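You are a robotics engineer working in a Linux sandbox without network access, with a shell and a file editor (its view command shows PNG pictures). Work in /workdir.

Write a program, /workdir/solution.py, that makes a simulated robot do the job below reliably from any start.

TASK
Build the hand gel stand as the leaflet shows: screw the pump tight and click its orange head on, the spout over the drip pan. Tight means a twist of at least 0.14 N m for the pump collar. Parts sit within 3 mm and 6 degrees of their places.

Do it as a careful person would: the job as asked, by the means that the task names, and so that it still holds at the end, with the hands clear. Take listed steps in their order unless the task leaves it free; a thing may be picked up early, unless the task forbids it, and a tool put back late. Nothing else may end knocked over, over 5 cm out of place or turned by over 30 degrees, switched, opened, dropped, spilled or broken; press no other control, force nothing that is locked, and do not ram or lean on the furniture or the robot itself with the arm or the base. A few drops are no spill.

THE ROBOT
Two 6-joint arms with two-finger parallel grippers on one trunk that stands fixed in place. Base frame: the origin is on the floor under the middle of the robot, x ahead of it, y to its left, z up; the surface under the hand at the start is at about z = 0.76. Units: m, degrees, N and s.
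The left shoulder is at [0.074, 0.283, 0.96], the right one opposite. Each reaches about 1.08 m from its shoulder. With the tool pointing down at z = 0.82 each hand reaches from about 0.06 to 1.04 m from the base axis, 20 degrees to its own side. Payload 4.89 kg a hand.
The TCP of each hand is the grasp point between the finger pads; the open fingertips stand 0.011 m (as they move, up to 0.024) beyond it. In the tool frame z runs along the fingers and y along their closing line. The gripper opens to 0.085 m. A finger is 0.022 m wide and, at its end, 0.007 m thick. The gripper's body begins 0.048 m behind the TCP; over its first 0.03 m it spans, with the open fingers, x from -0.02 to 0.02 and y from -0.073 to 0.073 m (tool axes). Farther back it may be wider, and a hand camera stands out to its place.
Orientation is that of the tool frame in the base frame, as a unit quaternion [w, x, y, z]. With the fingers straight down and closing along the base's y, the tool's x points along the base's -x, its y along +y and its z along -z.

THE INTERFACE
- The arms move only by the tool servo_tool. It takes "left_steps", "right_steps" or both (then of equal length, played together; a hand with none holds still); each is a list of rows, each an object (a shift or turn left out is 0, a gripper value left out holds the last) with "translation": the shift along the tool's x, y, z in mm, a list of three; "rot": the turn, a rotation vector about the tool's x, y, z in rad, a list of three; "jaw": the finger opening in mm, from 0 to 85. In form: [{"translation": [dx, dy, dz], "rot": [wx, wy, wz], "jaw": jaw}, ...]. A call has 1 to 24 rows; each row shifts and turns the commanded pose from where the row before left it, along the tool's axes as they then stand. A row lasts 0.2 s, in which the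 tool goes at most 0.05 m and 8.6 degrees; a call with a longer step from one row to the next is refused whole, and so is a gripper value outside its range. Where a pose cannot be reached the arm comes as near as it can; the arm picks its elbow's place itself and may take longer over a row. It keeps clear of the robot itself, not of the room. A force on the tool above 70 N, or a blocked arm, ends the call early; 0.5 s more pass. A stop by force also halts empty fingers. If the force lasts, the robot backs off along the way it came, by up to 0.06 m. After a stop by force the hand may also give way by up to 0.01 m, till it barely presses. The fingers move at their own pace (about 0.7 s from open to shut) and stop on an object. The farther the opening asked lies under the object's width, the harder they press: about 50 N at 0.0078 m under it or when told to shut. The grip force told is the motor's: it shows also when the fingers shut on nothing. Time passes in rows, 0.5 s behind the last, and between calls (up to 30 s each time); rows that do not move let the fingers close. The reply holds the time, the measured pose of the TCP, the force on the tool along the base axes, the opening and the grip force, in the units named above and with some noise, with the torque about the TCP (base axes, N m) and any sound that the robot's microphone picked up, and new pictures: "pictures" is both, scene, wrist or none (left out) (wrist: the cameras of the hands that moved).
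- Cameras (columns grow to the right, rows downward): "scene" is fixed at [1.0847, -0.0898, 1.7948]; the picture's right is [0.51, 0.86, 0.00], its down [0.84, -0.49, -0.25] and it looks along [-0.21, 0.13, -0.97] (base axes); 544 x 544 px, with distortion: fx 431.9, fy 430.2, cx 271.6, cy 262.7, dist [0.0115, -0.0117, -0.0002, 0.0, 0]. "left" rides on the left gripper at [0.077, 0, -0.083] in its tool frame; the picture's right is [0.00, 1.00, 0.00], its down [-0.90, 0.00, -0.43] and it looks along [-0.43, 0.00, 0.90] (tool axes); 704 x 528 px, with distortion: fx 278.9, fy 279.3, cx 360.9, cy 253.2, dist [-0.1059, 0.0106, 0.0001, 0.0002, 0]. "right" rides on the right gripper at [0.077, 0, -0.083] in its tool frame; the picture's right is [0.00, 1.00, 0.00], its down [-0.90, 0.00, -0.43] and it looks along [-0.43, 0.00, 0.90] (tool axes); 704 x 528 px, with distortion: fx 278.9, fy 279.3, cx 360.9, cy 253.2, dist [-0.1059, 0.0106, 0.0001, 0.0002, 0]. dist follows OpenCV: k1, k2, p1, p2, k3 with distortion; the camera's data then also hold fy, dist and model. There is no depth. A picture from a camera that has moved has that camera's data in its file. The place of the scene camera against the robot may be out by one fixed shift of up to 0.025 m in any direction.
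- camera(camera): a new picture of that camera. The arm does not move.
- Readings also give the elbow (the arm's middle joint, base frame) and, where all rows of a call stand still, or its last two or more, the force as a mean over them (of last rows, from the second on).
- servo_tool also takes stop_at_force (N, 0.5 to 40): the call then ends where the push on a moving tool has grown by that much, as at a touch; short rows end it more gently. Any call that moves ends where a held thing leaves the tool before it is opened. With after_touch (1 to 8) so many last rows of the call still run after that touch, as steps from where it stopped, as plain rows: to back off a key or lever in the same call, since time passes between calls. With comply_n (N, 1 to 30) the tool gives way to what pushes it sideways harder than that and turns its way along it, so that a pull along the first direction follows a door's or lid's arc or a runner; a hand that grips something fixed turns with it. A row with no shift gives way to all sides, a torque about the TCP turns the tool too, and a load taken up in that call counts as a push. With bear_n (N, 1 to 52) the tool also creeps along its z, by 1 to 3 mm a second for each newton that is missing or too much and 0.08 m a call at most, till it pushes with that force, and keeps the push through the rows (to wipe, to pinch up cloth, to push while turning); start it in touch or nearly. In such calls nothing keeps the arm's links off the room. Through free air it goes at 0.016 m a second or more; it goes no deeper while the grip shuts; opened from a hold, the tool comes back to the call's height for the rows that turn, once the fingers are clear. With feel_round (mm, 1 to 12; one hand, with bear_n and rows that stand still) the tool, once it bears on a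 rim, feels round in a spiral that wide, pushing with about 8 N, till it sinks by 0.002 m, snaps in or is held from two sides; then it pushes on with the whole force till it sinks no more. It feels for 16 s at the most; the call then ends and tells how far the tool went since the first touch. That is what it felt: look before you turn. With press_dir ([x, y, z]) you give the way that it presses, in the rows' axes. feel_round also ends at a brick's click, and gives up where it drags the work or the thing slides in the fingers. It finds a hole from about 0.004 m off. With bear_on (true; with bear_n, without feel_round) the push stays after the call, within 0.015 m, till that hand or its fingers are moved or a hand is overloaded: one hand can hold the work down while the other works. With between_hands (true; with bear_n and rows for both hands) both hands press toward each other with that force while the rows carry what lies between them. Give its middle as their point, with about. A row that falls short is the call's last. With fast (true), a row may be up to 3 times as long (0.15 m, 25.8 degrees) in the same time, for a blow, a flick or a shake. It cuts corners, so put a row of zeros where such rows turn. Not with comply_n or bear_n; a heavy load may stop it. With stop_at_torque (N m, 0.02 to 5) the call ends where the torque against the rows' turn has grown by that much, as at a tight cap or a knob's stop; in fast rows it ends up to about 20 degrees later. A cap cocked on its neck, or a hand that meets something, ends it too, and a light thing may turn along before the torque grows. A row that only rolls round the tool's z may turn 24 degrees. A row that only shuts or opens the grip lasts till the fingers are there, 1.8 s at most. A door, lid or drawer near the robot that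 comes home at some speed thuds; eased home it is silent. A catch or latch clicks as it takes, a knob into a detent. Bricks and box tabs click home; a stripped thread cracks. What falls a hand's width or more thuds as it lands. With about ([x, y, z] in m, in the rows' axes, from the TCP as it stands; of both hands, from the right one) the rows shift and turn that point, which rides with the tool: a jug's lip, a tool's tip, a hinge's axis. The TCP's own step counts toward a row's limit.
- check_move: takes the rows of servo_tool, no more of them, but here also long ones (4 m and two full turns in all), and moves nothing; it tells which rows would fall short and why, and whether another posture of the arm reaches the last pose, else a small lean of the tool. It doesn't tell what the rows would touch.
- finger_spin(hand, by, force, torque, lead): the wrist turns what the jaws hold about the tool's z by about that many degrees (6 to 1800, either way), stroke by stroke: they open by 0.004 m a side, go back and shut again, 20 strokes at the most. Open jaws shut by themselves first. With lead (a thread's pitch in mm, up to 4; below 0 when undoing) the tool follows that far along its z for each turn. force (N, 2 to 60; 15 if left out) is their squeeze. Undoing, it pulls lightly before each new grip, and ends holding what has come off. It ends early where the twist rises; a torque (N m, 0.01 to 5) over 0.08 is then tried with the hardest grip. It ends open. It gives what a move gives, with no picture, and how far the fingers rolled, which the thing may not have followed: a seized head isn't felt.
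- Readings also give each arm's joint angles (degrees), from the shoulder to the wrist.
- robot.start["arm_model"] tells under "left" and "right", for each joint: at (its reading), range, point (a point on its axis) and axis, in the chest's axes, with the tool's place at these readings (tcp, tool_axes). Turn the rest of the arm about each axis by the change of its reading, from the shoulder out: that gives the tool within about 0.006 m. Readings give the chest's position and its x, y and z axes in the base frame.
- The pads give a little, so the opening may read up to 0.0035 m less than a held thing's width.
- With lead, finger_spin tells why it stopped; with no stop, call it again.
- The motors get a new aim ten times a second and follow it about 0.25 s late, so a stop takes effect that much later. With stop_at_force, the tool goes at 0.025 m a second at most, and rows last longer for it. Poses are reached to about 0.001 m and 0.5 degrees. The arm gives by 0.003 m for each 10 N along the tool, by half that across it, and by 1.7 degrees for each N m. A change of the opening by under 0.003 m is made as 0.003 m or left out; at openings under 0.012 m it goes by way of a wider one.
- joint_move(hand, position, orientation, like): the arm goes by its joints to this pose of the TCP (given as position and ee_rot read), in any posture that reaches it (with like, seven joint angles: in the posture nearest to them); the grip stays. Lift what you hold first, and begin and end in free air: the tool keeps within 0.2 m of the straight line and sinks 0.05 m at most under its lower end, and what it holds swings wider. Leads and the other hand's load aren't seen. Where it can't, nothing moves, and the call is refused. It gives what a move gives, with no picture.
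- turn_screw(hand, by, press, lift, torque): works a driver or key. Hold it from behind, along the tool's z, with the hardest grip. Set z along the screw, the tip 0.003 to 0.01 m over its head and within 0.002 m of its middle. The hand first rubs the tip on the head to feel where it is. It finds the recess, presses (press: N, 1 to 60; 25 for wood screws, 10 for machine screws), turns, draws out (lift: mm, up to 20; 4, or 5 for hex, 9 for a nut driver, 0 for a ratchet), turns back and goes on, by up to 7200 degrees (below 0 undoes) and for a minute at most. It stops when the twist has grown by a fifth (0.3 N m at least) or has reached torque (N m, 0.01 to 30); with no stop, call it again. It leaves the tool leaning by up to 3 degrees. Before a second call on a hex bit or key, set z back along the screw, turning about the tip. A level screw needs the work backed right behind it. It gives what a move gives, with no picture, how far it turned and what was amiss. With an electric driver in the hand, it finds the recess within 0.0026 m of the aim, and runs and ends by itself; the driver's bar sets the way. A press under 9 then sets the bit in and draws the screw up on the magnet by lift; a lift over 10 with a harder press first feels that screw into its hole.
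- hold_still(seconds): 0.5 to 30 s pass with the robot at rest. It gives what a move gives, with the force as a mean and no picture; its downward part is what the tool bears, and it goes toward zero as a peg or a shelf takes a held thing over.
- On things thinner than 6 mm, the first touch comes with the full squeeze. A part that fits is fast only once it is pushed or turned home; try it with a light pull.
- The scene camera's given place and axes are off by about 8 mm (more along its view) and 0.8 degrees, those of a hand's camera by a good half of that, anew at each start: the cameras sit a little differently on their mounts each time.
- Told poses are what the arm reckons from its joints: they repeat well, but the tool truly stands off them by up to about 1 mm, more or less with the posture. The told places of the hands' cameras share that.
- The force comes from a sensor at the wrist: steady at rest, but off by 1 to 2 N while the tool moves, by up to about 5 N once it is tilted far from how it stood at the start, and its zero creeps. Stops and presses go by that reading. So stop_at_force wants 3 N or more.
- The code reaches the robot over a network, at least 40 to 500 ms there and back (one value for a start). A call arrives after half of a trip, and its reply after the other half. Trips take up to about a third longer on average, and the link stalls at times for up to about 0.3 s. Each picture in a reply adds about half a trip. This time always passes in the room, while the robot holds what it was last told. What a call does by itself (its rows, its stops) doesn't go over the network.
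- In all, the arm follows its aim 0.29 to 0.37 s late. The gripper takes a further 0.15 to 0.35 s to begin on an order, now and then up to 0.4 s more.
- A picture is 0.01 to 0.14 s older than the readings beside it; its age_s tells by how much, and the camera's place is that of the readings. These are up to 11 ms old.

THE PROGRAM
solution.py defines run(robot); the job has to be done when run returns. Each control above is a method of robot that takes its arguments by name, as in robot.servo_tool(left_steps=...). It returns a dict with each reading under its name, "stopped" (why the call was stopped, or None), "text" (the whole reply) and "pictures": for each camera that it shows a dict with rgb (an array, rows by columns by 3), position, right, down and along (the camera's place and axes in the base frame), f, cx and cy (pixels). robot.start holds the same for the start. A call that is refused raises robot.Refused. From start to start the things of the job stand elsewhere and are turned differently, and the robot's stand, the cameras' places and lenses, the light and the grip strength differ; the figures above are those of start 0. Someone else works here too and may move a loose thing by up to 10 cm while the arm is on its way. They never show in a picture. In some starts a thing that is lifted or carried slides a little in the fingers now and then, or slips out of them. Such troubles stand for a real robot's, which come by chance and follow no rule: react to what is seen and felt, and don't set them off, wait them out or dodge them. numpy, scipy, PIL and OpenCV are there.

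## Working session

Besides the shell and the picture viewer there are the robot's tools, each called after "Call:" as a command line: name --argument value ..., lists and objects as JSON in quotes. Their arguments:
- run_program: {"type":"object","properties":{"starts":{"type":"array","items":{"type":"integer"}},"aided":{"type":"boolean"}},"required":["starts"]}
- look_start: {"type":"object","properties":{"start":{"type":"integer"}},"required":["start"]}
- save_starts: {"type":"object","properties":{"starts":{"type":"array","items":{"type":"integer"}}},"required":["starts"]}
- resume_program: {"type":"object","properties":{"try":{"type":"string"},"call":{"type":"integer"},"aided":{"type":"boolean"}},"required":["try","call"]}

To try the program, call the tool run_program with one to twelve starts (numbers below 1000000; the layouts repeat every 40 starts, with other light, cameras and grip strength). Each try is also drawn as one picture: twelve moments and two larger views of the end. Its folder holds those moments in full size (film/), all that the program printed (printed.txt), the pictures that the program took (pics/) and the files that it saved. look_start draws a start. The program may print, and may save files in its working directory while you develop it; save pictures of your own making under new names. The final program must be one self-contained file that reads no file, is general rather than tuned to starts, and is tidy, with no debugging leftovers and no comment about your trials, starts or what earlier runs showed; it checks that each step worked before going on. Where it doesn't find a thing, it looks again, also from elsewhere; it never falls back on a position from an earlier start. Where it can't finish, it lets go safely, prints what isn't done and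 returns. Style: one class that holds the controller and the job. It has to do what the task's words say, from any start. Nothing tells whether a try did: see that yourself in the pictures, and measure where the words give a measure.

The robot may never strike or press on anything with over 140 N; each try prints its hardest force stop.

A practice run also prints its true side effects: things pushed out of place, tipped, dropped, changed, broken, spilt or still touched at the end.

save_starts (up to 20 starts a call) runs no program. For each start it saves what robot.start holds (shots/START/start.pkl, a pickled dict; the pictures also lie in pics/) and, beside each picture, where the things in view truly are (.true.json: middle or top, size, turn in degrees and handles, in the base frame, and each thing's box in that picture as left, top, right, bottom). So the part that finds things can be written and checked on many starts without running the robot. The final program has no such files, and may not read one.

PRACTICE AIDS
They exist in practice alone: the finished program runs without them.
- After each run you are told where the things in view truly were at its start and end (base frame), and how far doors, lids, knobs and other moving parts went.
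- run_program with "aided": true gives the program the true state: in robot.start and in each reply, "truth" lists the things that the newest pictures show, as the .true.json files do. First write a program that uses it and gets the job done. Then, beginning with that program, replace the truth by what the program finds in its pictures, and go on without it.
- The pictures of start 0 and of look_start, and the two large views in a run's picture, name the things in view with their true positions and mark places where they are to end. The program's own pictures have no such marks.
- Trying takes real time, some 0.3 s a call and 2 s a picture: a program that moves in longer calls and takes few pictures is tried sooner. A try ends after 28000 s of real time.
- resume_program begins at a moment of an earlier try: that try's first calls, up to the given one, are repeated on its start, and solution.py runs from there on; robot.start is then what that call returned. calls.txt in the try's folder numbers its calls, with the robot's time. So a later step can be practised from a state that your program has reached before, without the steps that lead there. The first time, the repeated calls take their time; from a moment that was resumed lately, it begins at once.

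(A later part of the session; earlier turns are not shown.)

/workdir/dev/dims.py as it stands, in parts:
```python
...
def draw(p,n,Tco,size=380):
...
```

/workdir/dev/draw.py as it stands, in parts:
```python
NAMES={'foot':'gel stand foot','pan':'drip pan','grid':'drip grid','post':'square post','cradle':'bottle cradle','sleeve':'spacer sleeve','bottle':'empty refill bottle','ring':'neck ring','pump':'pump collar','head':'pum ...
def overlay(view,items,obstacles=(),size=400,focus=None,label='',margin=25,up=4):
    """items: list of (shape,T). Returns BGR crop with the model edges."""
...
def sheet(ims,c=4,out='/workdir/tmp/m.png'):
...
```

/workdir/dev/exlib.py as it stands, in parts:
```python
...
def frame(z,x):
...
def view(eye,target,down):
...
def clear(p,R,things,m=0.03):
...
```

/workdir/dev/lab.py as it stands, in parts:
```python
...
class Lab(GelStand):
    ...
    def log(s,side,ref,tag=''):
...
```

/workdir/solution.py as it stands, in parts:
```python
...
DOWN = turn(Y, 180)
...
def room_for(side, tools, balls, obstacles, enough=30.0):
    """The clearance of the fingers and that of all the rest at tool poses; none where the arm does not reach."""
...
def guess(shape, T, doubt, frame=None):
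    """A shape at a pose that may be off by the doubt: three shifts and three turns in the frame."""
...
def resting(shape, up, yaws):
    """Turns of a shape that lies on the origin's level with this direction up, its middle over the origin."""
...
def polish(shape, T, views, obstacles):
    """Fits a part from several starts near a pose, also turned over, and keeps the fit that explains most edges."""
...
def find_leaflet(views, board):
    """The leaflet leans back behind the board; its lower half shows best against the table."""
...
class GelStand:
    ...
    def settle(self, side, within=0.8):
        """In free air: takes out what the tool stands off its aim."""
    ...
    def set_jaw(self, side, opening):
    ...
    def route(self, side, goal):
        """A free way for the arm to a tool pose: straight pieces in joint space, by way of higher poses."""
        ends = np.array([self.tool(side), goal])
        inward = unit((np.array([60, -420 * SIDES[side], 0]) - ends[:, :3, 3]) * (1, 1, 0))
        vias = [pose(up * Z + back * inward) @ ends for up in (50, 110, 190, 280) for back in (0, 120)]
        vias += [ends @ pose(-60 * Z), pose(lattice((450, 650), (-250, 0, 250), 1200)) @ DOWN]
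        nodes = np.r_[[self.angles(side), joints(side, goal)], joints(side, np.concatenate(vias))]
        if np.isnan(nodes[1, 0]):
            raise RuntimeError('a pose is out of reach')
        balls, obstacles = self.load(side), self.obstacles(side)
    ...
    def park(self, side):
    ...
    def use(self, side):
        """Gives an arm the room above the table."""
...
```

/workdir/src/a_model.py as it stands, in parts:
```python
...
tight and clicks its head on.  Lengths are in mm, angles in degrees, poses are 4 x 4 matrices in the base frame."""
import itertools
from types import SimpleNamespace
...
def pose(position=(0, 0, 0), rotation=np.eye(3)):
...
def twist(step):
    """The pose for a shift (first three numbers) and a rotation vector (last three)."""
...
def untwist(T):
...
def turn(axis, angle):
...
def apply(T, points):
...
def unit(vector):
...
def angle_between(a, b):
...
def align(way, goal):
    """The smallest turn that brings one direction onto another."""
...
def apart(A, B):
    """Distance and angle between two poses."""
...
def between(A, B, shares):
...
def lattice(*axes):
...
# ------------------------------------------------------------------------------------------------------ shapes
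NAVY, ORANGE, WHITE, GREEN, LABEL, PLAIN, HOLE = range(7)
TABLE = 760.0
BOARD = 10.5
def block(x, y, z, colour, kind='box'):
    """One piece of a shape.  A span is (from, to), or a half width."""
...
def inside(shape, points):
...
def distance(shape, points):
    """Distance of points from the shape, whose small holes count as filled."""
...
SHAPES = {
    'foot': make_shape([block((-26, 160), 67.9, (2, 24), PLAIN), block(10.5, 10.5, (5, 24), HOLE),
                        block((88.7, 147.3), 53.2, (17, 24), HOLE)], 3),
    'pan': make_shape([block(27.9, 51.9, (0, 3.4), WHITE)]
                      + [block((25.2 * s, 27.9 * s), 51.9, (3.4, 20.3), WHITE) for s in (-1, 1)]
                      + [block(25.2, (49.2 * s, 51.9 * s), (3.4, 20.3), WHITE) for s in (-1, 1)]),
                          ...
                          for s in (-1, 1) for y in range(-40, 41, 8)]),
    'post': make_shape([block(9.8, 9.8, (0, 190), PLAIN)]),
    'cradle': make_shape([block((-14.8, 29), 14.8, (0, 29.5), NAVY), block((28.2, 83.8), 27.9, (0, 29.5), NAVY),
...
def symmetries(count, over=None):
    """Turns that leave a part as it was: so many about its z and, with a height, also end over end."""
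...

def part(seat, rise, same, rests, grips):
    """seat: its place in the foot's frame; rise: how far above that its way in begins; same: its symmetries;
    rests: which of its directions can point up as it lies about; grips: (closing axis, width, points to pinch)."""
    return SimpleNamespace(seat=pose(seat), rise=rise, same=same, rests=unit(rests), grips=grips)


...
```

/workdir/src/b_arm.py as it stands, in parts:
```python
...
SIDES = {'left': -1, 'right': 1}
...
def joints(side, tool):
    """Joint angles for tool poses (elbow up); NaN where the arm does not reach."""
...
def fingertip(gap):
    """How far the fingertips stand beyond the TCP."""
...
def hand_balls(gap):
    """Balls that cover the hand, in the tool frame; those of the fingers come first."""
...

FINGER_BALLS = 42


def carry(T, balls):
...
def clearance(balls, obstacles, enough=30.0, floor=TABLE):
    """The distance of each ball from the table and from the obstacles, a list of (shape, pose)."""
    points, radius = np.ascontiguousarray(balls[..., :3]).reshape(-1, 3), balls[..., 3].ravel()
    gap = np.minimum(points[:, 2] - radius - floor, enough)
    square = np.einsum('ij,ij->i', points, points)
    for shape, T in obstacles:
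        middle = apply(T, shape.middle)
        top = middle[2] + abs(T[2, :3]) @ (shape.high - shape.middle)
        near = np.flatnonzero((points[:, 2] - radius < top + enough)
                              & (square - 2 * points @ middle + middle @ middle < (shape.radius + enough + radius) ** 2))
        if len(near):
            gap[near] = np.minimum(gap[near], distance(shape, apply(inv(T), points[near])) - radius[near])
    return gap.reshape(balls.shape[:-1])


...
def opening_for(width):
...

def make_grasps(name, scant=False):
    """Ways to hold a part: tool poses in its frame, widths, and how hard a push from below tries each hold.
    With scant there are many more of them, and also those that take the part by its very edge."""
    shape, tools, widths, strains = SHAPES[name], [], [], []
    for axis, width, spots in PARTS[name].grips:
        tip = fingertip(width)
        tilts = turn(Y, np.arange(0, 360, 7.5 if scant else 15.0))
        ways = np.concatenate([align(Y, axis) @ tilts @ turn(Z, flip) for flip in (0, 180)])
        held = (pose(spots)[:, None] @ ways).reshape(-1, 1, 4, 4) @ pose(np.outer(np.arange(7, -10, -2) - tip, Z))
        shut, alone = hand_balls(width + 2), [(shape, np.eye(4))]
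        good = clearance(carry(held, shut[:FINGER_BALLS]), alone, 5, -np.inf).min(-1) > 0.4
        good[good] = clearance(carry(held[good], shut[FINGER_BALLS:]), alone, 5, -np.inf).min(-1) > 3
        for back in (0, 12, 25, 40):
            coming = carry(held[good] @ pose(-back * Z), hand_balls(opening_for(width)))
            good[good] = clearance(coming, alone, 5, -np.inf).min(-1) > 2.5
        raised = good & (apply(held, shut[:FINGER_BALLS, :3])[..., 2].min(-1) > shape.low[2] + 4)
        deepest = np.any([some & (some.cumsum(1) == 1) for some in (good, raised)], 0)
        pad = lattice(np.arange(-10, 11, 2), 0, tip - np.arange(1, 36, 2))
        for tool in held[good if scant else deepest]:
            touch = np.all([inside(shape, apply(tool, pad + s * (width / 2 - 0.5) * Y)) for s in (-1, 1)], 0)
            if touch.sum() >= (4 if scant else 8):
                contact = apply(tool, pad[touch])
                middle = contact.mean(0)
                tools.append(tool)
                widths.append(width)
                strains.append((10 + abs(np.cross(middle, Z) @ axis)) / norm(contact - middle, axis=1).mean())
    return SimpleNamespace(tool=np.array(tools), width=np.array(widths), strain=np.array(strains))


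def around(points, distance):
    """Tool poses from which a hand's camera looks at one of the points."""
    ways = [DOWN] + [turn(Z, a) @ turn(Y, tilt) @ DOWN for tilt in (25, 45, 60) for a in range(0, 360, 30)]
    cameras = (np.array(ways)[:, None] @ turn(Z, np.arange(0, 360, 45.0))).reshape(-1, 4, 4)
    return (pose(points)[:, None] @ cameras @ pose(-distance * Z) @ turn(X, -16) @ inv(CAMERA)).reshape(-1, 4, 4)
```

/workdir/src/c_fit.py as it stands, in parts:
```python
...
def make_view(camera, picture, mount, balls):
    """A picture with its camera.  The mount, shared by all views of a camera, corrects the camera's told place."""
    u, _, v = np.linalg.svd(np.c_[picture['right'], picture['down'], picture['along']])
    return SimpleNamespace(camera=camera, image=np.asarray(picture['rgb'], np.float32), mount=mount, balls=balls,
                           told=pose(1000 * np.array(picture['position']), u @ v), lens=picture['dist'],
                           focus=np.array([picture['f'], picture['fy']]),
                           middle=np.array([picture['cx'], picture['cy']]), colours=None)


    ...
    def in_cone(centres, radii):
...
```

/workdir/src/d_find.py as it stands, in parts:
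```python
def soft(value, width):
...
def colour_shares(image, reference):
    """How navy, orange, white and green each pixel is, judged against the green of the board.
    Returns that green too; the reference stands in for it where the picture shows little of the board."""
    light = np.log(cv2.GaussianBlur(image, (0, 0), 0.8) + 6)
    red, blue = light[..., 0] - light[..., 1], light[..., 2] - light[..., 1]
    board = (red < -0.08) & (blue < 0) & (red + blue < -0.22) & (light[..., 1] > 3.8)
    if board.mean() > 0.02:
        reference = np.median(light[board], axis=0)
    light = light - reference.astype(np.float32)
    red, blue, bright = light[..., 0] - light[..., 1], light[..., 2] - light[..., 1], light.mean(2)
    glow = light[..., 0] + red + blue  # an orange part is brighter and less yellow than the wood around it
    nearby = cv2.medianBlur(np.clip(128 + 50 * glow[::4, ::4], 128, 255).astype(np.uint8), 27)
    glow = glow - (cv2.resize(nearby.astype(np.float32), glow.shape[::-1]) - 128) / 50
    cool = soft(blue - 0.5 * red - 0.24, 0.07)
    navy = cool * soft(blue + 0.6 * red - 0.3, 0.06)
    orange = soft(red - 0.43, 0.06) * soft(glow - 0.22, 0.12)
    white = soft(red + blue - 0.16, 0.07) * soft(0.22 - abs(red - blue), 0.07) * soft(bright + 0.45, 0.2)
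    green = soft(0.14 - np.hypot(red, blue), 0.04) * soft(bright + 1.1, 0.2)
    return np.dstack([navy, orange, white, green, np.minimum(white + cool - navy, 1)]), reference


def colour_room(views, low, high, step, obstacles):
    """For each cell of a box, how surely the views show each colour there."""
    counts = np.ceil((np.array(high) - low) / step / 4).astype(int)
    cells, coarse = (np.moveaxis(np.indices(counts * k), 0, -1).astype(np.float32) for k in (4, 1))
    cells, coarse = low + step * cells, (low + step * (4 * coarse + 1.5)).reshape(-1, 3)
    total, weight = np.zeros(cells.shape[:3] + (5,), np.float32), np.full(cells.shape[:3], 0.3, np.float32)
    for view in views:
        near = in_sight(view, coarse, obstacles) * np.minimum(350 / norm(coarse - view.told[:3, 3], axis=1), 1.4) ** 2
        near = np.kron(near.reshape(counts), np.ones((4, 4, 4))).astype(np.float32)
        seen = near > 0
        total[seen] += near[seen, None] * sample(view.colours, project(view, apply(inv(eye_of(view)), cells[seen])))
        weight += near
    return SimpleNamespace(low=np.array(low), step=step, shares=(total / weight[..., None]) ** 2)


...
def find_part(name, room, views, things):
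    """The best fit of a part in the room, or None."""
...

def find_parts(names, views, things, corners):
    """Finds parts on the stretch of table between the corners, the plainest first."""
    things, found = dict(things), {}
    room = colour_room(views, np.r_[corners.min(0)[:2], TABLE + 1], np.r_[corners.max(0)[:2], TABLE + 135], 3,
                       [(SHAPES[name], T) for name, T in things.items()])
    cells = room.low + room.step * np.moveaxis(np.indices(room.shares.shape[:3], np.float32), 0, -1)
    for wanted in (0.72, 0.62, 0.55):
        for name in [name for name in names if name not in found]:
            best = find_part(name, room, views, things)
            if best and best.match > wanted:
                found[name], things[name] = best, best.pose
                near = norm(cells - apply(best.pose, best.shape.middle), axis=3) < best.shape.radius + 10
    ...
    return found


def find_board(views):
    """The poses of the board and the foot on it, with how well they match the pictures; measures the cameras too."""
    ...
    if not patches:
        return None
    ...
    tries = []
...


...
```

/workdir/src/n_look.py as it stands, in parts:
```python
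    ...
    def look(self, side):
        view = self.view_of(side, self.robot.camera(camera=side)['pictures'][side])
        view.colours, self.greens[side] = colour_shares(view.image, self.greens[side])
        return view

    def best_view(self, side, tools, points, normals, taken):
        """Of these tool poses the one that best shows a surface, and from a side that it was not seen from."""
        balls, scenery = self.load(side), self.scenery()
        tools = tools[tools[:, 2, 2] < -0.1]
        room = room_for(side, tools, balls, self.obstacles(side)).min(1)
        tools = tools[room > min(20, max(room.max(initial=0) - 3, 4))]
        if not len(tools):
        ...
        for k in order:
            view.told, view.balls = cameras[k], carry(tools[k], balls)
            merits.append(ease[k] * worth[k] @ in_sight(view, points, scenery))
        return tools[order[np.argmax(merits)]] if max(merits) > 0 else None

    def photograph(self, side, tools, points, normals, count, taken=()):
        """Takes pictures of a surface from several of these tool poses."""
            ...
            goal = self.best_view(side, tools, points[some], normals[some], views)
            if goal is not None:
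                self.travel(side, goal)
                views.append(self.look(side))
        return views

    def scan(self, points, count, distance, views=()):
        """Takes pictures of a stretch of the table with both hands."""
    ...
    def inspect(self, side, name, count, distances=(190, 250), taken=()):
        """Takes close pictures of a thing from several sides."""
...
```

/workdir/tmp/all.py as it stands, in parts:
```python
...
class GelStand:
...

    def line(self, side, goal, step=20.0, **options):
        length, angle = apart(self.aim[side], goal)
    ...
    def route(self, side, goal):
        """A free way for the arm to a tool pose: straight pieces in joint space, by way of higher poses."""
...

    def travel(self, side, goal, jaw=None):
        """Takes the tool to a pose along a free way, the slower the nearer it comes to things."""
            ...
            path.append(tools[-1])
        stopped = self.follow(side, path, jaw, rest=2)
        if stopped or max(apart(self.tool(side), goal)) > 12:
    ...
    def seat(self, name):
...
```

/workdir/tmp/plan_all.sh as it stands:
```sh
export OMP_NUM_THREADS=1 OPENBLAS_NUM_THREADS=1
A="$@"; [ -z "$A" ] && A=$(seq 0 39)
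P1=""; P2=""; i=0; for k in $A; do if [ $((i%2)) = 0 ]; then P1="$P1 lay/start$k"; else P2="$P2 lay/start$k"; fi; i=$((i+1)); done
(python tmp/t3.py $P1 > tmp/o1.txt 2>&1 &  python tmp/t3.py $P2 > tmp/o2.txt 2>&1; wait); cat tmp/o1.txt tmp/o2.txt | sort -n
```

```bash
cd /workdir && cp -r src tmp/src_ctx4 && python - <<'E'
p='/workdir/src/a_model.py'; s=open(p).read()
s=s.replace("NAVY, ORANGE, WHITE, GREEN, LABEL, PLAIN, HOLE = range(7)","NAVY, ORANGE, WHITE, GREEN, LABEL, GREY, PLAIN, HOLE = range(8)")
s=s.replace("block((-26, 160), 67.9, (2, 24), PLAIN)","block((-26, 160), 67.9, (2, 24), GREY)")
s=s.replace("block(9.8, 9.8, (0, 190), PLAIN)","block(9.8, 9.8, (0, 190), GREY)")
i=s.index("def part(seat")
s=s[:i]+'''def part(seat, gates, same, rests, grips, carrying=()):
    """seat: its place in the foot's frame.  gates: what it slips into or over on its way down, and how far above the
    seat.  same: its symmetries.  rests: which of its directions can point up as it lies about.  grips: closing axis,
    width and points to pinch.  carrying: more grips, which only serve to put it elsewhere."""
    return SimpleNamespace(seat=pose(seat), gates=gates, rise=gates[0][1], same=same, rests=unit(rests),
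                           grips=[(*grip, True) for grip in grips] + [(*grip, False) for grip in carrying])


def radial(width, spots, angles):
    """Grips on something round and upright, with the closing axis turned from y by each of the angles."""
    return [(turn(Z, angle)[:3, 1], width, spots) for angle in angles]


# In the leaflet's order.
PARTS = {
    'pan': part((118, 0, 17.7), [('foot', 7)], symmetries(2), [Z, -Z, X, Y],
                [(X, 55.8, lattice(0, (-30, 0, 30), (12, 16))), (X, 2.7, lattice(26.5, (-24, 24), 14)),
                 (Y, 2.7, lattice((-13, -5, 5, 13), 50.5, 14))], [(Z, 20.3, lattice(0, (-45, 45), 10.2))]),
    'grid': part((118, 0, 21.5), [('pan', 17), ('pan', 7)], symmetries(2), [Z, (0.55, 0, -0.84), X],
                 [(X, 4, lattice(0, (-6, 0, 6), 22.5)), (Y, 31, lattice(0, 0, 23))],
                 [(X, 48, lattice(0, (-30, 0, 30), 11.5))]),
    'post': part((0, 0, 5), [('foot', 19)], symmetries(4, 190), [Z, X],
                 [(X, 19.8, lattice(0, 0, (95, 130, 155, 172)))]),
    'cradle': part((0, 0, 24.4), [('post', 171), ('foot', 0)], symmetries(1, 29.5), [Z, Y],
                   [(Y, 29.6, lattice((-6, 4, 14), 0, (15, 22))), (Y, 55.8, lattice((42, 56, 70), 0, (13, 20))),
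                    (X, 2.8, lattice(82.4, (-8, 0, 8), (17, 25)))]),
    'sleeve': part((0, 0, 54.2), [('post', 141), ('foot', 0)], symmetries(4, 55.9), [Z, X],
                   [(X, 27.4, lattice(0, (-8, 0, 8), (20, 32, 44)))], [(Z, 55.9, lattice(0, 0, 28))]),
    'bottle': part((56, 0, 24), [('cradle', 29)], symmetries(4), [Z, X],
                   [(X, 48, lattice(0, (-10, 0, 10), (45, 58, 72)))] + radial(27, lattice(0, 0, 97), (0, 30, 60))),
    'ring': part((0, 0, 110.8), [('post', 85), ('bottle', 23)], symmetries(1), [Z, (0.21, 0, -0.98), (-0.13, 0.99, 0)],
                 [(Y, 29.6, lattice((-7, 0, 7), 0, (11, 15))), (X, 29.6, lattice(0, (-5, 5), 15))]
                 + radial(48, lattice(56, 0, 7), (-30, 0, 30))),
    'pump': part((56, 0, 125), [('bottle', 90), ('bottle', 9)], symmetries(24), [X],
                 [(X, 33.8, lattice(0, (-4, 0, 4), (7, 10.5, 14)))],
                 [(X, 10, lattice(0, 0, 37)), (X, 5, lattice(0, 0, (-20, -40)))]),
    'head': part((56, 0, 150), [('pump', 10)], symmetries(1), [Z, -Z, (0.2, 0.97, 0.1)],
                 radial(28.4, lattice(0, 0, (10, 14)), range(-60, 61, 20)),
                 [(Y, 9.2, lattice(32, 0, 15)), (X, 63.7, lattice(17.6, 0, (11, 15)))]),
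    'sign': part((0, 0, 173.6), [('post', 22)], symmetries(2), [Z, (0.98, 0, 0.19), (0, 0.84, 0.54)],
                 [(X, 5, lattice(0, (-40, 0, 40), (60, 78))), (Y, 29.6, lattice((-8, 0, 8), 0, (6, 12, 18))),
                  (X, 29.6, lattice(0, (-6, 0, 6), (12, 18)))]),
}
PLAINEST_FIRST = ('cradle', 'sign', 'bottle', 'grid', 'ring', 'pan', 'pump', 'sleeve', 'head', 'post')
PITCH = 3.0
THREAD = 6.0
'''
open(p,'w').write(s)

p='/workdir/src/b_arm.py'; s=open(p).read()
i=s.index("def make_grasps"); j=s.index("def around(")
s=s[:i]+'''def make_grasps(name, scant=False):
    """Ways to hold a part: the tool's pose in its frame, the width, how hard a push from below tries the hold, and
    whether it serves to fit the part.  With scant there are many more, also those that take it by its very edge."""
    shape, grasps = SHAPES[name], []
    for axis, width, spots, firm in PARTS[name].grips:
        tip = fingertip(width)
        tilts = turn(Y, np.arange(0, 360, 7.5 if scant else 15.0))
        ways = np.concatenate([align(Y, axis) @ tilts @ turn(Z, flip) for flip in (0, 180)])
        held = (pose(spots)[:, None] @ ways).reshape(-1, 1, 4, 4) @ pose(np.outer(np.arange(7, -10, -2) - tip, Z))
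        shut, alone = hand_balls(width + 2), [(shape, np.eye(4))]
        good = clearance(carry(held, shut[:FINGER_BALLS]), alone, 5, -np.inf).min(-1) > 0.4
        good[good] = clearance(carry(held[good], shut[FINGER_BALLS:]), alone, 5, -np.inf).min(-1) > 3
        for back in (0, 12, 25, 40):
            coming = carry(held[good] @ pose(-back * Z), hand_balls(opening_for(width)))
            good[good] = clearance(coming, alone, 5, -np.inf).min(-1) > 2.5
        raised = good & (apply(held, shut[:FINGER_BALLS, :3])[..., 2].min(-1) > shape.low[2] + 4)
        deepest = np.any([some & (some.cumsum(1) == 1) for some in (good, raised)], 0)
        pad = lattice(np.arange(-10, 11, 2), 0, tip - np.arange(1, 36, 2))
        for tool in held[good if scant else deepest]:
            touch = np.all([inside(shape, apply(tool, pad + s * (width / 2 - 0.5) * Y)) for s in (-1, 1)], 0)
            if touch.sum() >= (4 if scant else 8):
                contact = apply(tool, pad[touch])
                middle = contact.mean(0)
                strain = (10 + abs(np.cross(middle, Z) @ axis)) / norm(contact - middle, axis=1).mean()
                grasps.append((tool, width, strain, firm and not scant))
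    return np.array(grasps, [('tool', float, (4, 4)), ('width', float), ('strain', float), ('firm', bool)])


def awkwardness(side, tools, room):
    """What speaks against tool poses: their tilt, little room for fingers and hand, and joints near their ends."""
    q = joints(side, tools)
    cost = (angle_between(tools[..., :3, 2], -Z) / 40) ** 2 + ((6, 16) / np.maximum(room, 0.1)).sum(-1)
    cost += (25 / q[..., 2]) ** 2 + ((q[..., 4] - 90) / 65) ** 4 + (q[..., 5] / 170) ** 4
    return np.where((room > LEAST_ROOM).all(-1), cost, np.inf)


'''+s[j:]
s=s.replace("FINGER_BALLS = 42\n","FINGER_BALLS = 42\nLEAST_ROOM = (1.8, 4)\n")
open(p,'w').write(s)

p='/workdir/src/c_fit.py'; s=open(p).read()
s=s.replace("middle=np.array([picture['cx'], picture['cy']]), colours=None)","middle=np.array([picture['cx'], picture['cy']]), colours=None, carried=[])")
s=s.replace("    for shape, T in obstacles:\n        if in_cone(","    for shape, T in [*obstacles, *view.carried]:\n        if in_cone(")
open(p,'w').write(s)

p='/workdir/src/d_find.py'; s=open(p).read()
s=s.replace('''    """How navy, orange, white and green each pixel is, judged against the green of the board.''','''    """How much each pixel has of each of the colours, judged against the green of the board.''')
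s=s.replace('''    white = soft(red + blue - 0.16, 0.07) * soft(0.22 - abs(red - blue), 0.07) * soft(bright + 0.45, 0.2)
''','''    neutral = soft(red + blue - 0.16, 0.07) * soft(0.22 - abs(red - blue), 0.07)
    white, grey = neutral * soft(bright + 0.45, 0.2), neutral * soft(bright + 1, 0.2)
''')
s=s.replace("np.minimum(white + cool - navy, 1)]), reference","np.minimum(white + cool - navy, 1), grey]), reference")
s=s.replace("np.zeros(cells.shape[:3] + (5,), np.float32)","np.zeros(cells.shape[:3] + (GREY + 1,), np.float32)")
i=s.index("def find_parts("); j=s.index("def find_board(")
s=s[:i]+'''def find_parts(names, views, things, points, least):
    """The poses of those of the parts that show, with at least this match, on the stretch of table under the points."""
    things = dict(things)
    room = colour_room(views, np.r_[points.min(0)[:2], TABLE + 1], np.r_[points.max(0)[:2], TABLE + 135], 3,
                       [(SHAPES[name], T) for name, T in things.items() if name not in PARTS])
    cells = room.low + room.step * np.moveaxis(np.indices(room.shares.shape[:3], np.float32), 0, -1)

    def blank(shape, T):
        near = norm(cells - apply(T, shape.middle), axis=3) < shape.radius + 10
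        room.shares[near] *= (distance(shape, apply(inv(T), cells[near])) > 7)[:, None]

    for name in PARTS.keys() & things.keys():
        blank(SHAPES[name], things[name])
    for wanted in np.unique(np.maximum((0.72, 0.62, 0), least))[::-1]:
        for name in [name for name in names if name not in things]:
            best = find_part(name, room, views, things)
            if best and best.match > wanted and best.seen > 100:
                things[name] = best.pose
                blank(best.shape, best.pose)
    return {name: things[name] for name in names if name in things}


'''+s[j:]
open(p,'w').write(s)
E
cat > src/m_move.py <<'E'


# --------------------------------------------------------------------------------------------------------- job
STAND_OFF = 50.0
LIFT = 45.0
SQUEEZE = 2.5
TIGHT = 0.2
ATTEMPTS = 10
PECKS = sorted(lattice(*[np.arange(-2, 3) * 1.1] * 2, 0), key=norm)[:13]


class GelStand:
    """The controller and the job.  A step that fails raises RuntimeError."""

    def __init__(self, robot):
        self.robot, self.state = robot, dict(robot.start)
        self.mounts = {side: np.zeros(6) for side in SIDES}
        self.greens = {side: np.log((115, 145, 118)) for side in SIDES}
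        self.grasps = {name: make_grasps(name) for name in PARTS}
        self.lenses = robot.start['pictures']
        self.aim = {side: self.tool(side) for side in SIDES}
        self.things = {}  # the pose of each thing whose place is known
        self.lost = {}  # where each part that has to be looked for was last
        self.unseen = 1030.0  # the height up to which there may be things that are not known
        self.built = []
        self.tight = False
        self.held = None
        self.random = np.random.default_rng(0)

    # ------------------------------------------------------------------------------------------------ readings
    def command(self, control, **arguments):
        try:
            self.state = getattr(self.robot, control)(**arguments)
        except self.robot.Refused as refusal:
            raise RuntimeError(f'{control} was refused: {refusal}') from refusal
        return self.state

    def tool(self, side):
        rotation = Rotation.from_quat(np.roll(self.state[side + '_ee_rot'], -1)).as_matrix()
        return pose(1000 * np.array(self.state[side + '_position']), rotation)

    def angles(self, side):
        return np.delete(self.state[side + '_joint angles'], 2)

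    def gap(self, side):
        return float(np.clip(1000 * self.state[side + '_finger_gap'], 0, 85))

    def gripping(self, side):
        return self.state[side + '_finger_force'] > 4 and self.gap(side) > 1

    def force(self, side):
        return np.array(self.state.get(side + '_mean force') or self.state[side + '_wrist_force'])

    def load(self, side):
        """Balls that cover the hand and what it holds, in the tool frame."""
        balls = hand_balls(self.gap(side))
        if self.held and self.held.side == side:
            return np.r_[balls, carry(self.held.pose, SHAPES[self.held.name].balls)]
        return balls

    def scenery(self, *without):
        """The known things, as (shape, pose)."""
        return [(SHAPES[name], T) for name, T in self.things.items() if name not in without]

    def obstacles(self, side, *without):
        """All that an arm has to keep clear of."""
        found = self.scenery(*without)
        found += [(SHAPES[room], self.things[name])
                  for name, room in (('board', 'beside'), ('leaflet', 'easel')) if name in self.things]
        found += [(SHAPES['unseen room'], pose(self.unseen * Z))] if self.unseen else []
        return found + [(SHAPES['hand room'], self.tool(other)) for other in SIDES if other != side]

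    # -------------------------------------------------------------------------------------------------- motion
    def follow(self, side, path, jaw=None, rest=3, **options):
        """Moves the tool through poses, a row for each, and lets it come to rest.  Tells what stopped it."""
        rows, aims = [], [self.aim[side]]
        for goal in path:
            step = untwist(inv(aims[-1]) @ goal)
            shift, rot = step[:3].round(1), np.radians(step[3:]).round(3)
            rows.append({'translation': shift.tolist(), 'rot': rot.tolist()})
            aims.append(aims[-1] @ twist(np.r_[shift, np.degrees(rot)]))
        rows, aims = rows + [{} for _ in range(rest)], aims + aims[-1:] * rest
        if jaw is not None:
            rows[0]['jaw'] = float(jaw)
        for first in range(0, len(rows), 24):
            stopped = self.command('servo_tool', **{side + '_steps': rows[first:first + 24]}, **options)['stopped']
            self.aim[side] = aims[min(first + 24, len(rows))]
            if stopped:  # the rows go on from where the tool stands; its turn is read less finely than it is set
                tool = self.tool(side)
                steady = apart(tool, self.aim[side])[1] < 0.7
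                self.aim[side] = pose(tool[:3, 3], self.aim[side][:3, :3]) if steady else tool
            if self.held and not self.gripping(self.held.side):
                raise RuntimeError(f'the {self.held.name} is not in the hand')
            if stopped:
                return stopped
        return None

E
python - <<'E'
old=open('/workdir/tmp/src_ctx4/m_move.py').read()
rest=old[old.index("    def line(self, side"):]
rest=rest.replace("    def travel(self, side, goal, jaw=None):","    def travel(self, side, goal):").replace("self.follow(side, path, jaw, rest=2)","self.follow(side, path, rest=2)")
open('/workdir/src/m_move.py','a').write(rest)
p='/workdir/src/n_look.py'; s=open(p).read()
s=s.replace('''        view.colours, self.greens[side] = colour_shares(view.image, self.greens[side])
        return view
''','''        view.colours, self.greens[side] = colour_shares(view.image, self.greens[side])
        view.carried = self.carried(side, self.tool(side))
        return view

    def carried(self, side, tool):
        """What the hand holds at this tool pose, as a list of (shape, pose)."""
        held = self.held
        return [(SHAPES[held.name], tool @ held.pose)] if held and held.side == side else []
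''')
s=s.replace('''            view.told, view.balls = cameras[k], carry(tools[k], balls)
''','''            view.told, view.carried = cameras[k], self.carried(side, tools[k])
            view.balls = carry(tools[k], hand_balls(self.gap(side)))
''')
s=s.replace('''            if goal is not None:
                self.travel(side, goal)
                views.append(self.look(side))
''','''            if goal is not None:
                tools = tools[norm(tools[:, :3] - goal[:3], axis=(1, 2)) > 1e-6]
                if self.route(side, goal):
                    self.travel(side, goal)
                    views.append(self.look(side))
''')
open(p,'w').write(s)
E
grep -n "raise RuntimeError" src/m_move.py
```

```text
35:            raise RuntimeError(f'{control} was refused: {refusal}') from refusal
93:                raise RuntimeError(f'the {self.held.name} is not in the hand')
123:            raise RuntimeError('a pose is out of reach')
155:        raise RuntimeError('no free way for the arm')
173:            raise RuntimeError(f'the {side} arm did not get through: {stopped}')
```

```bash
cd /workdir && python - <<'E'
p='/workdir/src/m_move.py'; s=open(p).read()
s=s.replace('''        """A free way for the arm to a tool pose: straight pieces in joint space, by way of higher poses."""''','''        """A free way for the arm to a tool pose, or None: straight pieces in joint space, by way of higher poses."""''')
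s=s.replace("            raise RuntimeError('a pose is out of reach')","            return None")
s=s.replace("        raise RuntimeError('no free way for the arm')","        return None")
s=s.replace('''    def travel(self, side, goal):
        """Takes the tool to a pose along a free way, the slower the nearer it comes to things."""
        path = []
        for tools, room in self.route(side, goal):
''','''    def travel(self, side, goal, way=None):
        """Takes the tool to a pose along a free way, the slower the nearer it comes to things."""
        path, way = [], way or self.route(side, goal)
        if not way:
            raise RuntimeError(f'there is no free way for the {side} arm')
        for tools, room in way:
''')
open(p,'w').write(s)
p='/workdir/src/n_look.py'; s=open(p).read()
s=s.replace('''                if self.route(side, goal):
                    self.travel(side, goal)
''','''                if way := self.route(side, goal):
                    self.travel(side, goal, way)
''')
open(p,'w').write(s)
E
cat > src/o_search.py <<'E'

    # ------------------------------------------------------------------------------------------------- finding
    def find_bench(self):
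        """Finds the board, the foot and the leaflet from high up.  Returns the views and the fits of board and foot."""
        for side in SIDES:
            self.line(side, pose(60 * Z) @ self.aim[side])
        for shift in ((0, 0, 0), (40, 0, 50), (-50, 0, 20)):
            views = []
            for side, s in SIDES.items():
                self.use(side)
                for goal in pose(((640, -130 * s, 1190), (700, -260 * s, 1170))) @ turn(Z, (0, 90 * s)) @ DOWN:
                    self.travel(side, pose(shift) @ goal)
                    views.append(self.look(side))
            fits = find_board(views)
            if fits and min(fit.match for fit in fits) > 0.55:
                leaflet = find_leaflet(views, fits[0].pose)
                if leaflet.match > 0.4:
                    self.things.update(board=fits[0].pose, foot=fits[1].pose, leaflet=leaflet.pose)
                    return views, fits
        raise RuntimeError('the board with the foot and the leaflet was not found')

    def table(self):
        """Points over the board and the table round it."""
        return apply(self.things['board'], lattice(np.linspace(-290, 270, 15), np.linspace(-450, 490, 22), 20))

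    def survey(self):
        """Finds all things, and measures how the cameras sit on the hands."""
        views, fits = self.find_bench()

        def calibrate(spans, *without):
            fit_edges(fits, views, self.scenery('board', 'foot', *without), spans, calibrate=True)
            self.things.update(board=fits[0].pose, foot=fits[1].pose)

        self.unseen = 970.0
        views = self.scan(self.table(), 6, 330, views)
        calibrate((9, 7, 5, 3, 2, 2))
        post = guess(SHAPES['post'], self.things['board'] @ pose((-95, -150, 11)), (1, 1, 0.3, 1, 1, 3))
        fit_edges([post], views, self.scenery(), (4, 3, 2, 2))
        if post.match > 0.55:
            self.things['post'] = post.pose
        self.things.update(find_parts(PLAINEST_FIRST, views, self.things, self.table(), 0.55))
        self.lost = {name: None for name in PARTS if name not in self.things}
        self.search()
        close = [view for side in SIDES for view in self.inspect(side, 'foot', 3)]
        views += close
        calibrate((4, 3, 2, 2))
        self.review(close)

    def lose(self, name, T):
        self.things.pop(name, None)
        self.lost[name] = apply(T, SHAPES[name].middle)[:2]

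    def search(self, views=()):
        """Looks for the lost parts: in the views at hand, round where they were, then on the whole table."""
        stretches = [lattice(x + np.linspace(-170, 170, 11), y + np.linspace(-170, 170, 11), TABLE + 20)
                     for x, y in (spot for spot in self.lost.values() if spot is not None)]
        tries = [(points, 0, 0, 0.68) for points in stretches if views] + [(points, 3, 280, 0.62) for points in stretches]
        for points, count, distance, least in tries + [(self.table(), 6, distance, 0.55) for distance in (330, 280)]:
            if self.lost and count:
                for side in SIDES:
                    self.park(side)
                self.unseen = self.unseen or 900.0
                views = self.scan(points, count, distance)
            if self.lost and views:
                found = find_parts([name for name in PLAINEST_FIRST if name in self.lost], views, self.things, points, least)
                self.things.update(found)
                self.lost = {name: spot for name, spot in self.lost.items() if name not in found}
        if self.lost:
            raise RuntimeError('not found: ' + ', '.join(self.lost))
        self.unseen = None

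    def review(self, views, *without):
        """Checks the loose parts that the views show, and looks for those that have gone from their places."""
        for name in [name for name in PARTS if name in self.things and name not in (*self.built, *without)]:
            found = guess(SHAPES[name], self.things[name], (1, 1, 1, 1, 1, 1))
            fit_edges([found], views, self.scenery(name), (4, 3, 2))
            if found.seen > 150 and found.match < 0.45:
                self.lose(name, found.pose)
            elif found.seen > 150 and found.match > 0.65:
                self.things[name] = found.pose
        self.search(views)

    def locate(self, side, name):
        """Measures a loose part from close by, and finds it anew if it has been moved.  Returns the views."""
        for _ in range(3):
            views = self.inspect(side, name, 2)
            found = polish(SHAPES[name], self.things[name], views, self.scenery(name))
            if found.match > 0.58 and found.seen > 100:
                self.things[name] = found.pose
                self.review(views, name)
                return views
            self.lose(name, self.things[name])
            self.search(views)
        raise RuntimeError(f'the {name} does not show well enough')

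    def measure(self, names, views):
        """Measures the foot and these parts on it.  Returns their fits."""
        fits = {}
        for name in dict.fromkeys(['foot', *names]):
            doubt = (2, 2, 0.2, 0.05, 0.05, 1) if name == 'foot' else (2, 2, 1, 1, 1, 2)
            fits[name] = guess(SHAPES[name], self.things[name], doubt, self.things[name])
        fit_edges(list(fits.values()), views, self.scenery(*fits), (5, 3, 2, 2))
        if fits['foot'].seen > 300 and fits['foot'].match < 0.4:
            raise RuntimeError('the foot is not where it was')
        self.things.update({name: fit.pose for name, fit in fits.items() if fit.seen > 60 and fit.match > 0.45})
        return fits
E
cat > src/p_plan.py <<'E'

    # ------------------------------------------------------------------------------------------------ planning
    def seat(self, name):
        """Where a part belongs, as the foot stands."""
        if name == 'foot':
            return self.things['foot']
        return self.things['foot'] @ pose(-THREAD * (name == 'pump' and self.tight) * Z) @ PARTS[name].seat

    def seat_on(self, name, mate):
        """Where a part belongs, as the part that takes it really stands."""
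        nominal, T, top = self.seat(mate), self.things[mate], SHAPES[mate].high[2] * Z
        shift = (apply(T, top) - apply(nominal, top)) * (1, 1, 0)
        yaw = untwist(inv(nominal) @ T)[5] if mate in ('pan', 'cradle') else 0
        return pose(shift) @ nominal @ turn(Z, yaw) @ inv(nominal) @ self.seat(name)

    def lift(self, name, T):
        """How far a part has to be raised from this pose to come free."""
        x, y, z = T[:3, 3] - self.seat(name)[:3, 3]
        return max(LIFT, PARTS[name].rise + 20 - z) if np.hypot(x, y) < 15 else LIFT

    def rate(self, name, grasps, T, useful=True):
        """What each grasp of a part at this pose costs each arm, and the tool poses that go with the costs."""
        tools = (T @ PARTS[name].same)[:, None] @ grasps['tool']
        level = (tools[..., 2, 2] < 0.05) & (abs(tools[..., 2, 1]) < 0.8)
        costs, chosen = [], []
        for side, wanted in zip(SIDES, np.broadcast_to(useful, (2, len(grasps)))):
            obstacles = self.obstacles(side, name)
            room = np.where((wanted & level)[..., None], (12.0, 30.0), 0)
            for width in np.unique(grasps['width']):
                shut, wide = hand_balls(width), hand_balls(opening_for(width))
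                checks = [(0, 0, shut), (0, 0, wide), (0, STAND_OFF, wide), (0, STAND_OFF / 2, wide)]
                for up, back, balls in checks + [(up, 0, shut) for up in np.arange(self.lift(name, T), 5, -22)]:
                    open_ = (room > LEAST_ROOM).all(-1) & (grasps['width'] == width)
                    room[open_] = np.minimum(room[open_], room_for(
                        side, pose(up * Z) @ tools[open_] @ pose(-back * Z), balls, obstacles))
            cost = awkwardness(side, tools, room)
            costs.append(cost.min(0))
            chosen.append(tools[cost.argmin(0), np.arange(len(grasps))])
        return SimpleNamespace(cost=np.array(costs), tool=np.array(chosen))

    def resting_places(self, name):
        """Free poses on the board in which to put a part down and take it anew."""
        shape, board, others = SHAPES[name], self.things['board'], self.scenery(name)
        spots = apply(board, lattice(np.linspace(-100, 100, 7), np.linspace(-285, 285, 16), BOARD))
        rings = np.multiply.outer(np.arange(10, 130, 12), turn(Z, np.arange(0, 360, 12.0))[:, :3, 0])
        probes = spots[:, None, None] + rings + 15 * Z
        free = clearance(np.pad(probes, [(0, 0)] * 3 + [(0, 1)]), others).min(2) > 13
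        merit = np.cumprod(free, 1).sum(1) - norm(spots[:, :2] - (700, 0), axis=1) / 120
        places = []
        for _ in range(3):
            spot = spots[merit.argmax()]
            merit[norm(spots - spot, axis=1) < 130] = -np.inf
            for up in PARTS[name].rests:
                places += [T for T in pose(spot) @ resting(shape, up, range(0, 360, 45))
                           if clearance(carry(pose(15 * Z) @ T, shape.balls), others).min() > 10]
        return places

    def plan(self, name, aside=False):
        """The next leg of a part's way to its seat: the arm, the grasp, and the pose in which to let go.
        With aside it leads to a resting place in any case."""
        grasps, T = self.grasps[name], self.things[name]
        if self.rate(name, grasps, T).cost.min() > 9:
            more = make_grasps(name, scant=True)
            grasps = np.r_[grasps, more[np.isfinite(self.rate(name, more, T).cost).any(0)]]
        nodes = [self.rate(name, grasps, T), self.rate(name, grasps, self.seat(name), grasps['firm'])]
        known = np.isfinite(nodes[0].cost) | np.isfinite(nodes[1].cost)
        for useful, enough in ((None, 28), (known, 50), (True, np.inf)):
            if useful is not None and all(np.isfinite(node.cost).any() for node in nodes[:2]):
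                nodes[2:] = [self.rate(name, grasps, place, useful) for place in self.resting_places(name)]
            legs = {(a, b): nodes[a].cost + nodes[b].cost + grasps['strain'] * (1 if b == 1 else 0.3)
                    for a in range(len(nodes)) for b in range(1, len(nodes))}
            lengths = np.full((len(nodes), len(nodes)), np.inf)
            for pair, costs in legs.items():
                lengths[pair] = np.inf if aside and pair == (0, 1) else costs.min() + 6
            total, before = dijkstra(lengths, indices=0, return_predecessors=True)
            if total[1] < enough:
                break
        if np.isinf(total[1]):
            raise RuntimeError(f'there is no way to take the {name} and fit it')
        stop = 1
        while before[stop]:
            stop = before[stop]
        arm, k = np.unravel_index(legs[0, stop].argmin(), legs[0, stop].shape)
        held = inv(grasps['tool'][k])
        return SimpleNamespace(name=name, side=list(SIDES)[arm], width=grasps['width'][k], pose=held, cost=total[1],
                               start=nodes[0].tool[arm, k] @ held, goal=nodes[stop].tool[arm, k] @ held, final=stop == 1)

    def in_the_way_later(self):
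        """The parts that would be hard to reach once those before them are built in."""
        now, names = dict(self.things), []
        for name in PARTS:
            if name != 'pan' and self.rate(name, self.grasps[name], now[name]).cost.min() > 12:
                names.append(name)
            self.things[name] = self.seat(name)
        self.things = now
        return names

    def from_above(self, point, gap, turns, name):
        """The arm and the tool pose to work on a part from above, with room to turn through these angles."""
        options = []
        for side in SIDES:
            poses = pose(point) @ turn(Z, np.arange(0, 360, 10.0)) @ DOWN
            tools = pose(np.outer((0, 25, STAND_OFF), Z))[:, None, None] @ poses @ turn(Z, turns)[:, None]
            tools = tools.reshape(-1, 4, 4)
            room = room_for(side, tools, hand_balls(gap), self.obstacles(side, name))
            options += zip(awkwardness(side, tools, room).reshape(-1, len(poses)).max(0), [side] * len(poses), poses)
        cost, side, tool = min(options, key=lambda option: option[0])
        if np.isinf(cost):
            raise RuntimeError(f'there is no room for a hand over the {name}')
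        return side, tool
E
cat > src/q_hand.py <<'E'

    # ------------------------------------------------------------------------------------------------ handling
    def come_in(self, side, tool, opening):
        """Brings the open hand in front of a tool pose."""
        self.use(side)
        self.set_jaw(side, opening)
        self.travel(side, tool @ pose(-STAND_OFF * Z))

    def reach(self, side, tool):
        """Goes the last stretch to a tool pose, feeling its way."""
        self.line(side, tool @ pose((5 - STAND_OFF) * Z), step=3, rest=0)
        if self.line(side, tool, step=3, stop_at_force=6) and apart(self.tool(side), tool)[0] > 2.5:
            self.back_out(side)
            raise RuntimeError('the fingers met something')

    def back_out(self, side):
        self.line(side, self.aim[side] @ pose(-STAND_OFF * Z), step=10)

    def pick(self, name, aside=False):
        """Takes a part and lifts it."""
        side, shape = self.plan(name, aside).side, SHAPES[name]
        views = self.locate(side, name)
        leg = self.plan(name, aside)
        if leg.side != side:
            side, views = leg.side, self.inspect(leg.side, name, 2)
        self.come_in(side, leg.start @ inv(leg.pose), opening_for(leg.width))
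        last = [self.look(side)]
        fits = [guess(shape, leg.start, (1.5, 1.5, 1.5, 1.5, 1.5, 1.5)) for _ in range(2)]
        for fit, some in zip(fits, (last, views + last)):
            fit_edges([fit], some, self.scenery(name), (3, 2, 2))
        if fits[0].match < 0.45:
            self.lose(name, leg.start)
            self.search(last)
            raise RuntimeError(f'the {name} has been moved')
        start = fits[1].pose
        self.reach(side, start @ inv(leg.pose))
        self.set_jaw(side, leg.width - SQUEEZE)
        # The jaws centre the part between them, but leave it where it is along the pads.
        leg.pose = pose((inv(self.tool(side)) @ start @ inv(leg.pose))[:3, 3] * (1, 0, 1)) @ leg.pose
        self.held = leg
        del self.things[name]
        self.line(side, pose(self.lift(name, start) * Z) @ self.aim[side], step=6)
        self.check_hold(self.look(side))

    def check_hold(self, view):
        """Measures how the part sits between the fingers."""
        held, tool = self.held, self.tool(self.held.side)
        view = SimpleNamespace(**{**vars(view), 'carried': []})
        fits = []
        for doubt, spans in (((0.5, 0.5, 0.5, 1, 3, 1), (4, 3, 2, 2)), ((3, 0.5, 3, 1, 8, 1), (16, 10, 6, 3, 2, 2))):
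            fits.append(guess(SHAPES[held.name], tool @ held.pose, doubt, tool))
            fit_edges(fits[-1:], [view], self.scenery(), spans)
        stayed, slid = fits
        found = slid if slid.match > stayed.match + 0.08 else stayed
        if found.match < 0.4:
            raise RuntimeError(f'the {held.name} does not sit in the hand as it should')
        held.pose = inv(tool) @ found.pose

    def let_go(self):
        held, self.held = self.held, None
        self.things[held.name] = self.tool(held.side) @ held.pose
        self.set_jaw(held.side, opening_for(held.width))
        self.back_out(held.side)

    def put_down(self, goal):
        """Sets the held part down at a pose."""
        held = self.held
        self.travel(held.side, pose(LIFT * Z) @ goal @ inv(held.pose))
        with contextlib.suppress(RuntimeError):
            self.check_hold(self.look(held.side))
        tool = goal @ inv(held.pose)
        if not self.line(held.side, pose(5 * Z) @ tool, step=3, stop_at_force=5):
            self.line(held.side, pose(-8 * Z) @ tool, step=1, stop_at_force=4)
        self.let_go()

    def empty_hand(self):
        """After a step went wrong: puts down what is held, and finds what is missing."""
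        held = self.held
        if held and self.gripping(held.side):
            grasp = np.array([(inv(held.pose), held.width, 0, False)], self.grasps[held.name].dtype)
            arm = list(SIDES).index(held.side)
            places = [self.rate(held.name, grasp, T) for T in self.resting_places(held.name) + [held.start]]
            best = min(places, key=lambda place: place.cost[arm, 0])
            self.put_down(best.tool[arm, 0] @ held.pose if np.isfinite(best.cost[arm, 0]) else held.start)
        elif held:
            self.held = None
            self.lose(held.name, self.tool(held.side) @ held.pose)
            self.line(held.side, pose(STAND_OFF * Z) @ self.aim[held.side], step=5, stop_at_force=10)
        self.search()

    # ------------------------------------------------------------------------------------------------- fitting
    def line_up(self):
        """Brings the held part over its seat, and measures it and what takes it.
        Returns the pose in which it has to pass each of its gates, taken down to the height of the seat."""
        held = self.held
        name, side, gates = held.name, held.side, PARTS[held.name].gates
        twin, mates = inv(self.seat(name)) @ held.goal, [mate for mate, _ in gates]

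        def hover():
            return pose((PARTS[name].rise + 14) * Z) @ self.seat_on(name, mates[0]) @ twin @ inv(held.pose)

        points, normals = [], []
        for mate, height in gates:
            shape, T = SHAPES[mate], self.things[mate]
            near = np.argsort(norm(apply(T, shape.skin) - apply(self.seat(name), height * Z), axis=1))[:300]
            points.append(apply(T, (shape.skin + shape.normal)[near]))
            normals.append(shape.normal[near] @ T[:3, :3].T)
        tools = pose(lattice((-60, -30, 0, 30, 60), (-60, -30, 0, 30, 60), (15, 45))) @ hover()
        views = self.photograph(side, tools, np.concatenate(points), np.concatenate(normals), 2)
        if views:
            self.check_hold(views[-1])
            self.measure(mates, views)
        self.travel(side, hover())
        views.append(self.look(side))
        self.check_hold(views[-1])
        self.measure(mates, views)
        return [(self.seat_on(name, mate) @ twin, height) for mate, height in gates]

    def height(self):
        """How far the held part is above its seat."""
        return (self.tool(self.held.side) @ self.held.pose - self.seat(self.held.name))[2, 3]

    def lower(self, gates, aside, floor):
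        """Lowers the held part through its gates till it meets something: gently at each gate, firmly between."""
        held, height = self.held, self.height()
        for place, gate in gates + [(gates[-1][0], floor)]:
            for level, step, force in ((gate + 4, 2.5, 10), (gate - 5, 0.7, 4)):
                if level < height - 0.5:
                    height = level
                    if self.line(held.side, pose(aside + level * Z) @ place @ inv(held.pose), step, stop_at_force=force):
                        return

    def insert(self):
        """Puts the held part in its seat.  Where it does not go in, it backs off and tries again a little aside."""
        held, gates = self.held, self.line_up()
        side, (place, level) = held.side, gates[0]
        floor = 8 if held.name == 'head' else 0
        for peck in PECKS:
            aside = self.things['foot'][:3, :3] @ peck
            self.line(side, pose(aside + (level + 4) * Z) @ place @ inv(held.pose), step=3)
            self.settle(side)
            self.lower(gates, aside, floor)
            height = self.height()
            if self.click_on() if held.name == 'head' else height < 2.5:
                return self.let_go()
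            place, gate = min([gate for gate in gates if gate[1] > height - 3] or gates[:1], key=lambda gate: gate[1])
            level = max(gate, height) if height > gate - 12 else height + 2
            self.line(side, pose((level + 4 - height) * Z) @ self.aim[side], step=2)
        self.line(side, pose((PARTS[held.name].rise + 20 - self.height()) * Z) @ self.aim[side], step=3)
        raise RuntimeError(f'the {held.name} does not go in')

    def press(self, side, limit):
        """Pushes down in small steps till something clicks or the force is at the limit, and eases off.
        Tells how far the tool sank."""
        rest, top = self.force(side)[2], self.tool(side)[2, 3]
        for _ in range(25):
            clicked = bool(self.state.get('heard'))
            self.line(side, pose(-2.5 * Z) @ self.aim[side])
            if clicked or self.force(side)[2] - rest > limit or top - self.tool(side)[2, 3] > 12:
                break
        sunk = top - self.tool(side)[2, 3]
        for _ in range(8):
            push = self.force(side)[2] - rest
            if push > 3:
                self.line(side, pose(0.35 * push * Z) @ self.aim[side], step=3)
        self.aim[side] = pose(self.tool(side)[:3, 3], self.aim[side][:3, :3])
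        return sunk

    def click_on(self):
        """Pushes the held head onto the pump's stem as hard as the grip allows.  Tells whether the stem took it."""
        side = self.held.side
        self.set_jaw(side, 0)
        return self.press(side, min(self.state[side + '_finger_force'] - 4, 42)) > 2.5

    def press_home(self):
        """Presses the head the rest of the way with the fingertips."""
        top = apply(self.things['head'], (SHAPES['head'].high[2] + fingertip(0)) * Z)
        side, tool = self.from_above(top, 0, [0.0], 'head')
        self.come_in(side, tool, 0)
        self.line(side, pose(5 * Z) @ tool, step=3, stop_at_force=6)
        if self.line(side, pose(-6 * Z) @ tool, step=0.7, stop_at_force=4):
            self.press(side, 55)
        self.back_out(side)

    def screw(self):
        """Turns the pump's collar, stroke by stroke, till the twist at the wrist shows that it is tight."""
        width, stroke = 2 * SHAPES['pump'].half[0, 0], np.linspace(-35, 35, 21)
        grip = (2 + fingertip(width)) * Z
        side, tool = self.from_above(apply(self.seat_on('pump', 'pump'), grip), width + 10, stroke[::4], 'pump')
        path = tool @ turn(Z, stroke) @ pose(np.outer(stroke - stroke[0], Z) * PITCH / 360)
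        self.come_in(side, path[0], width + 10)
        self.reach(side, path[0])
        zeros = []
        for _ in range(16):
            zeros.append(self.state[side + '_ft_torque'][2])
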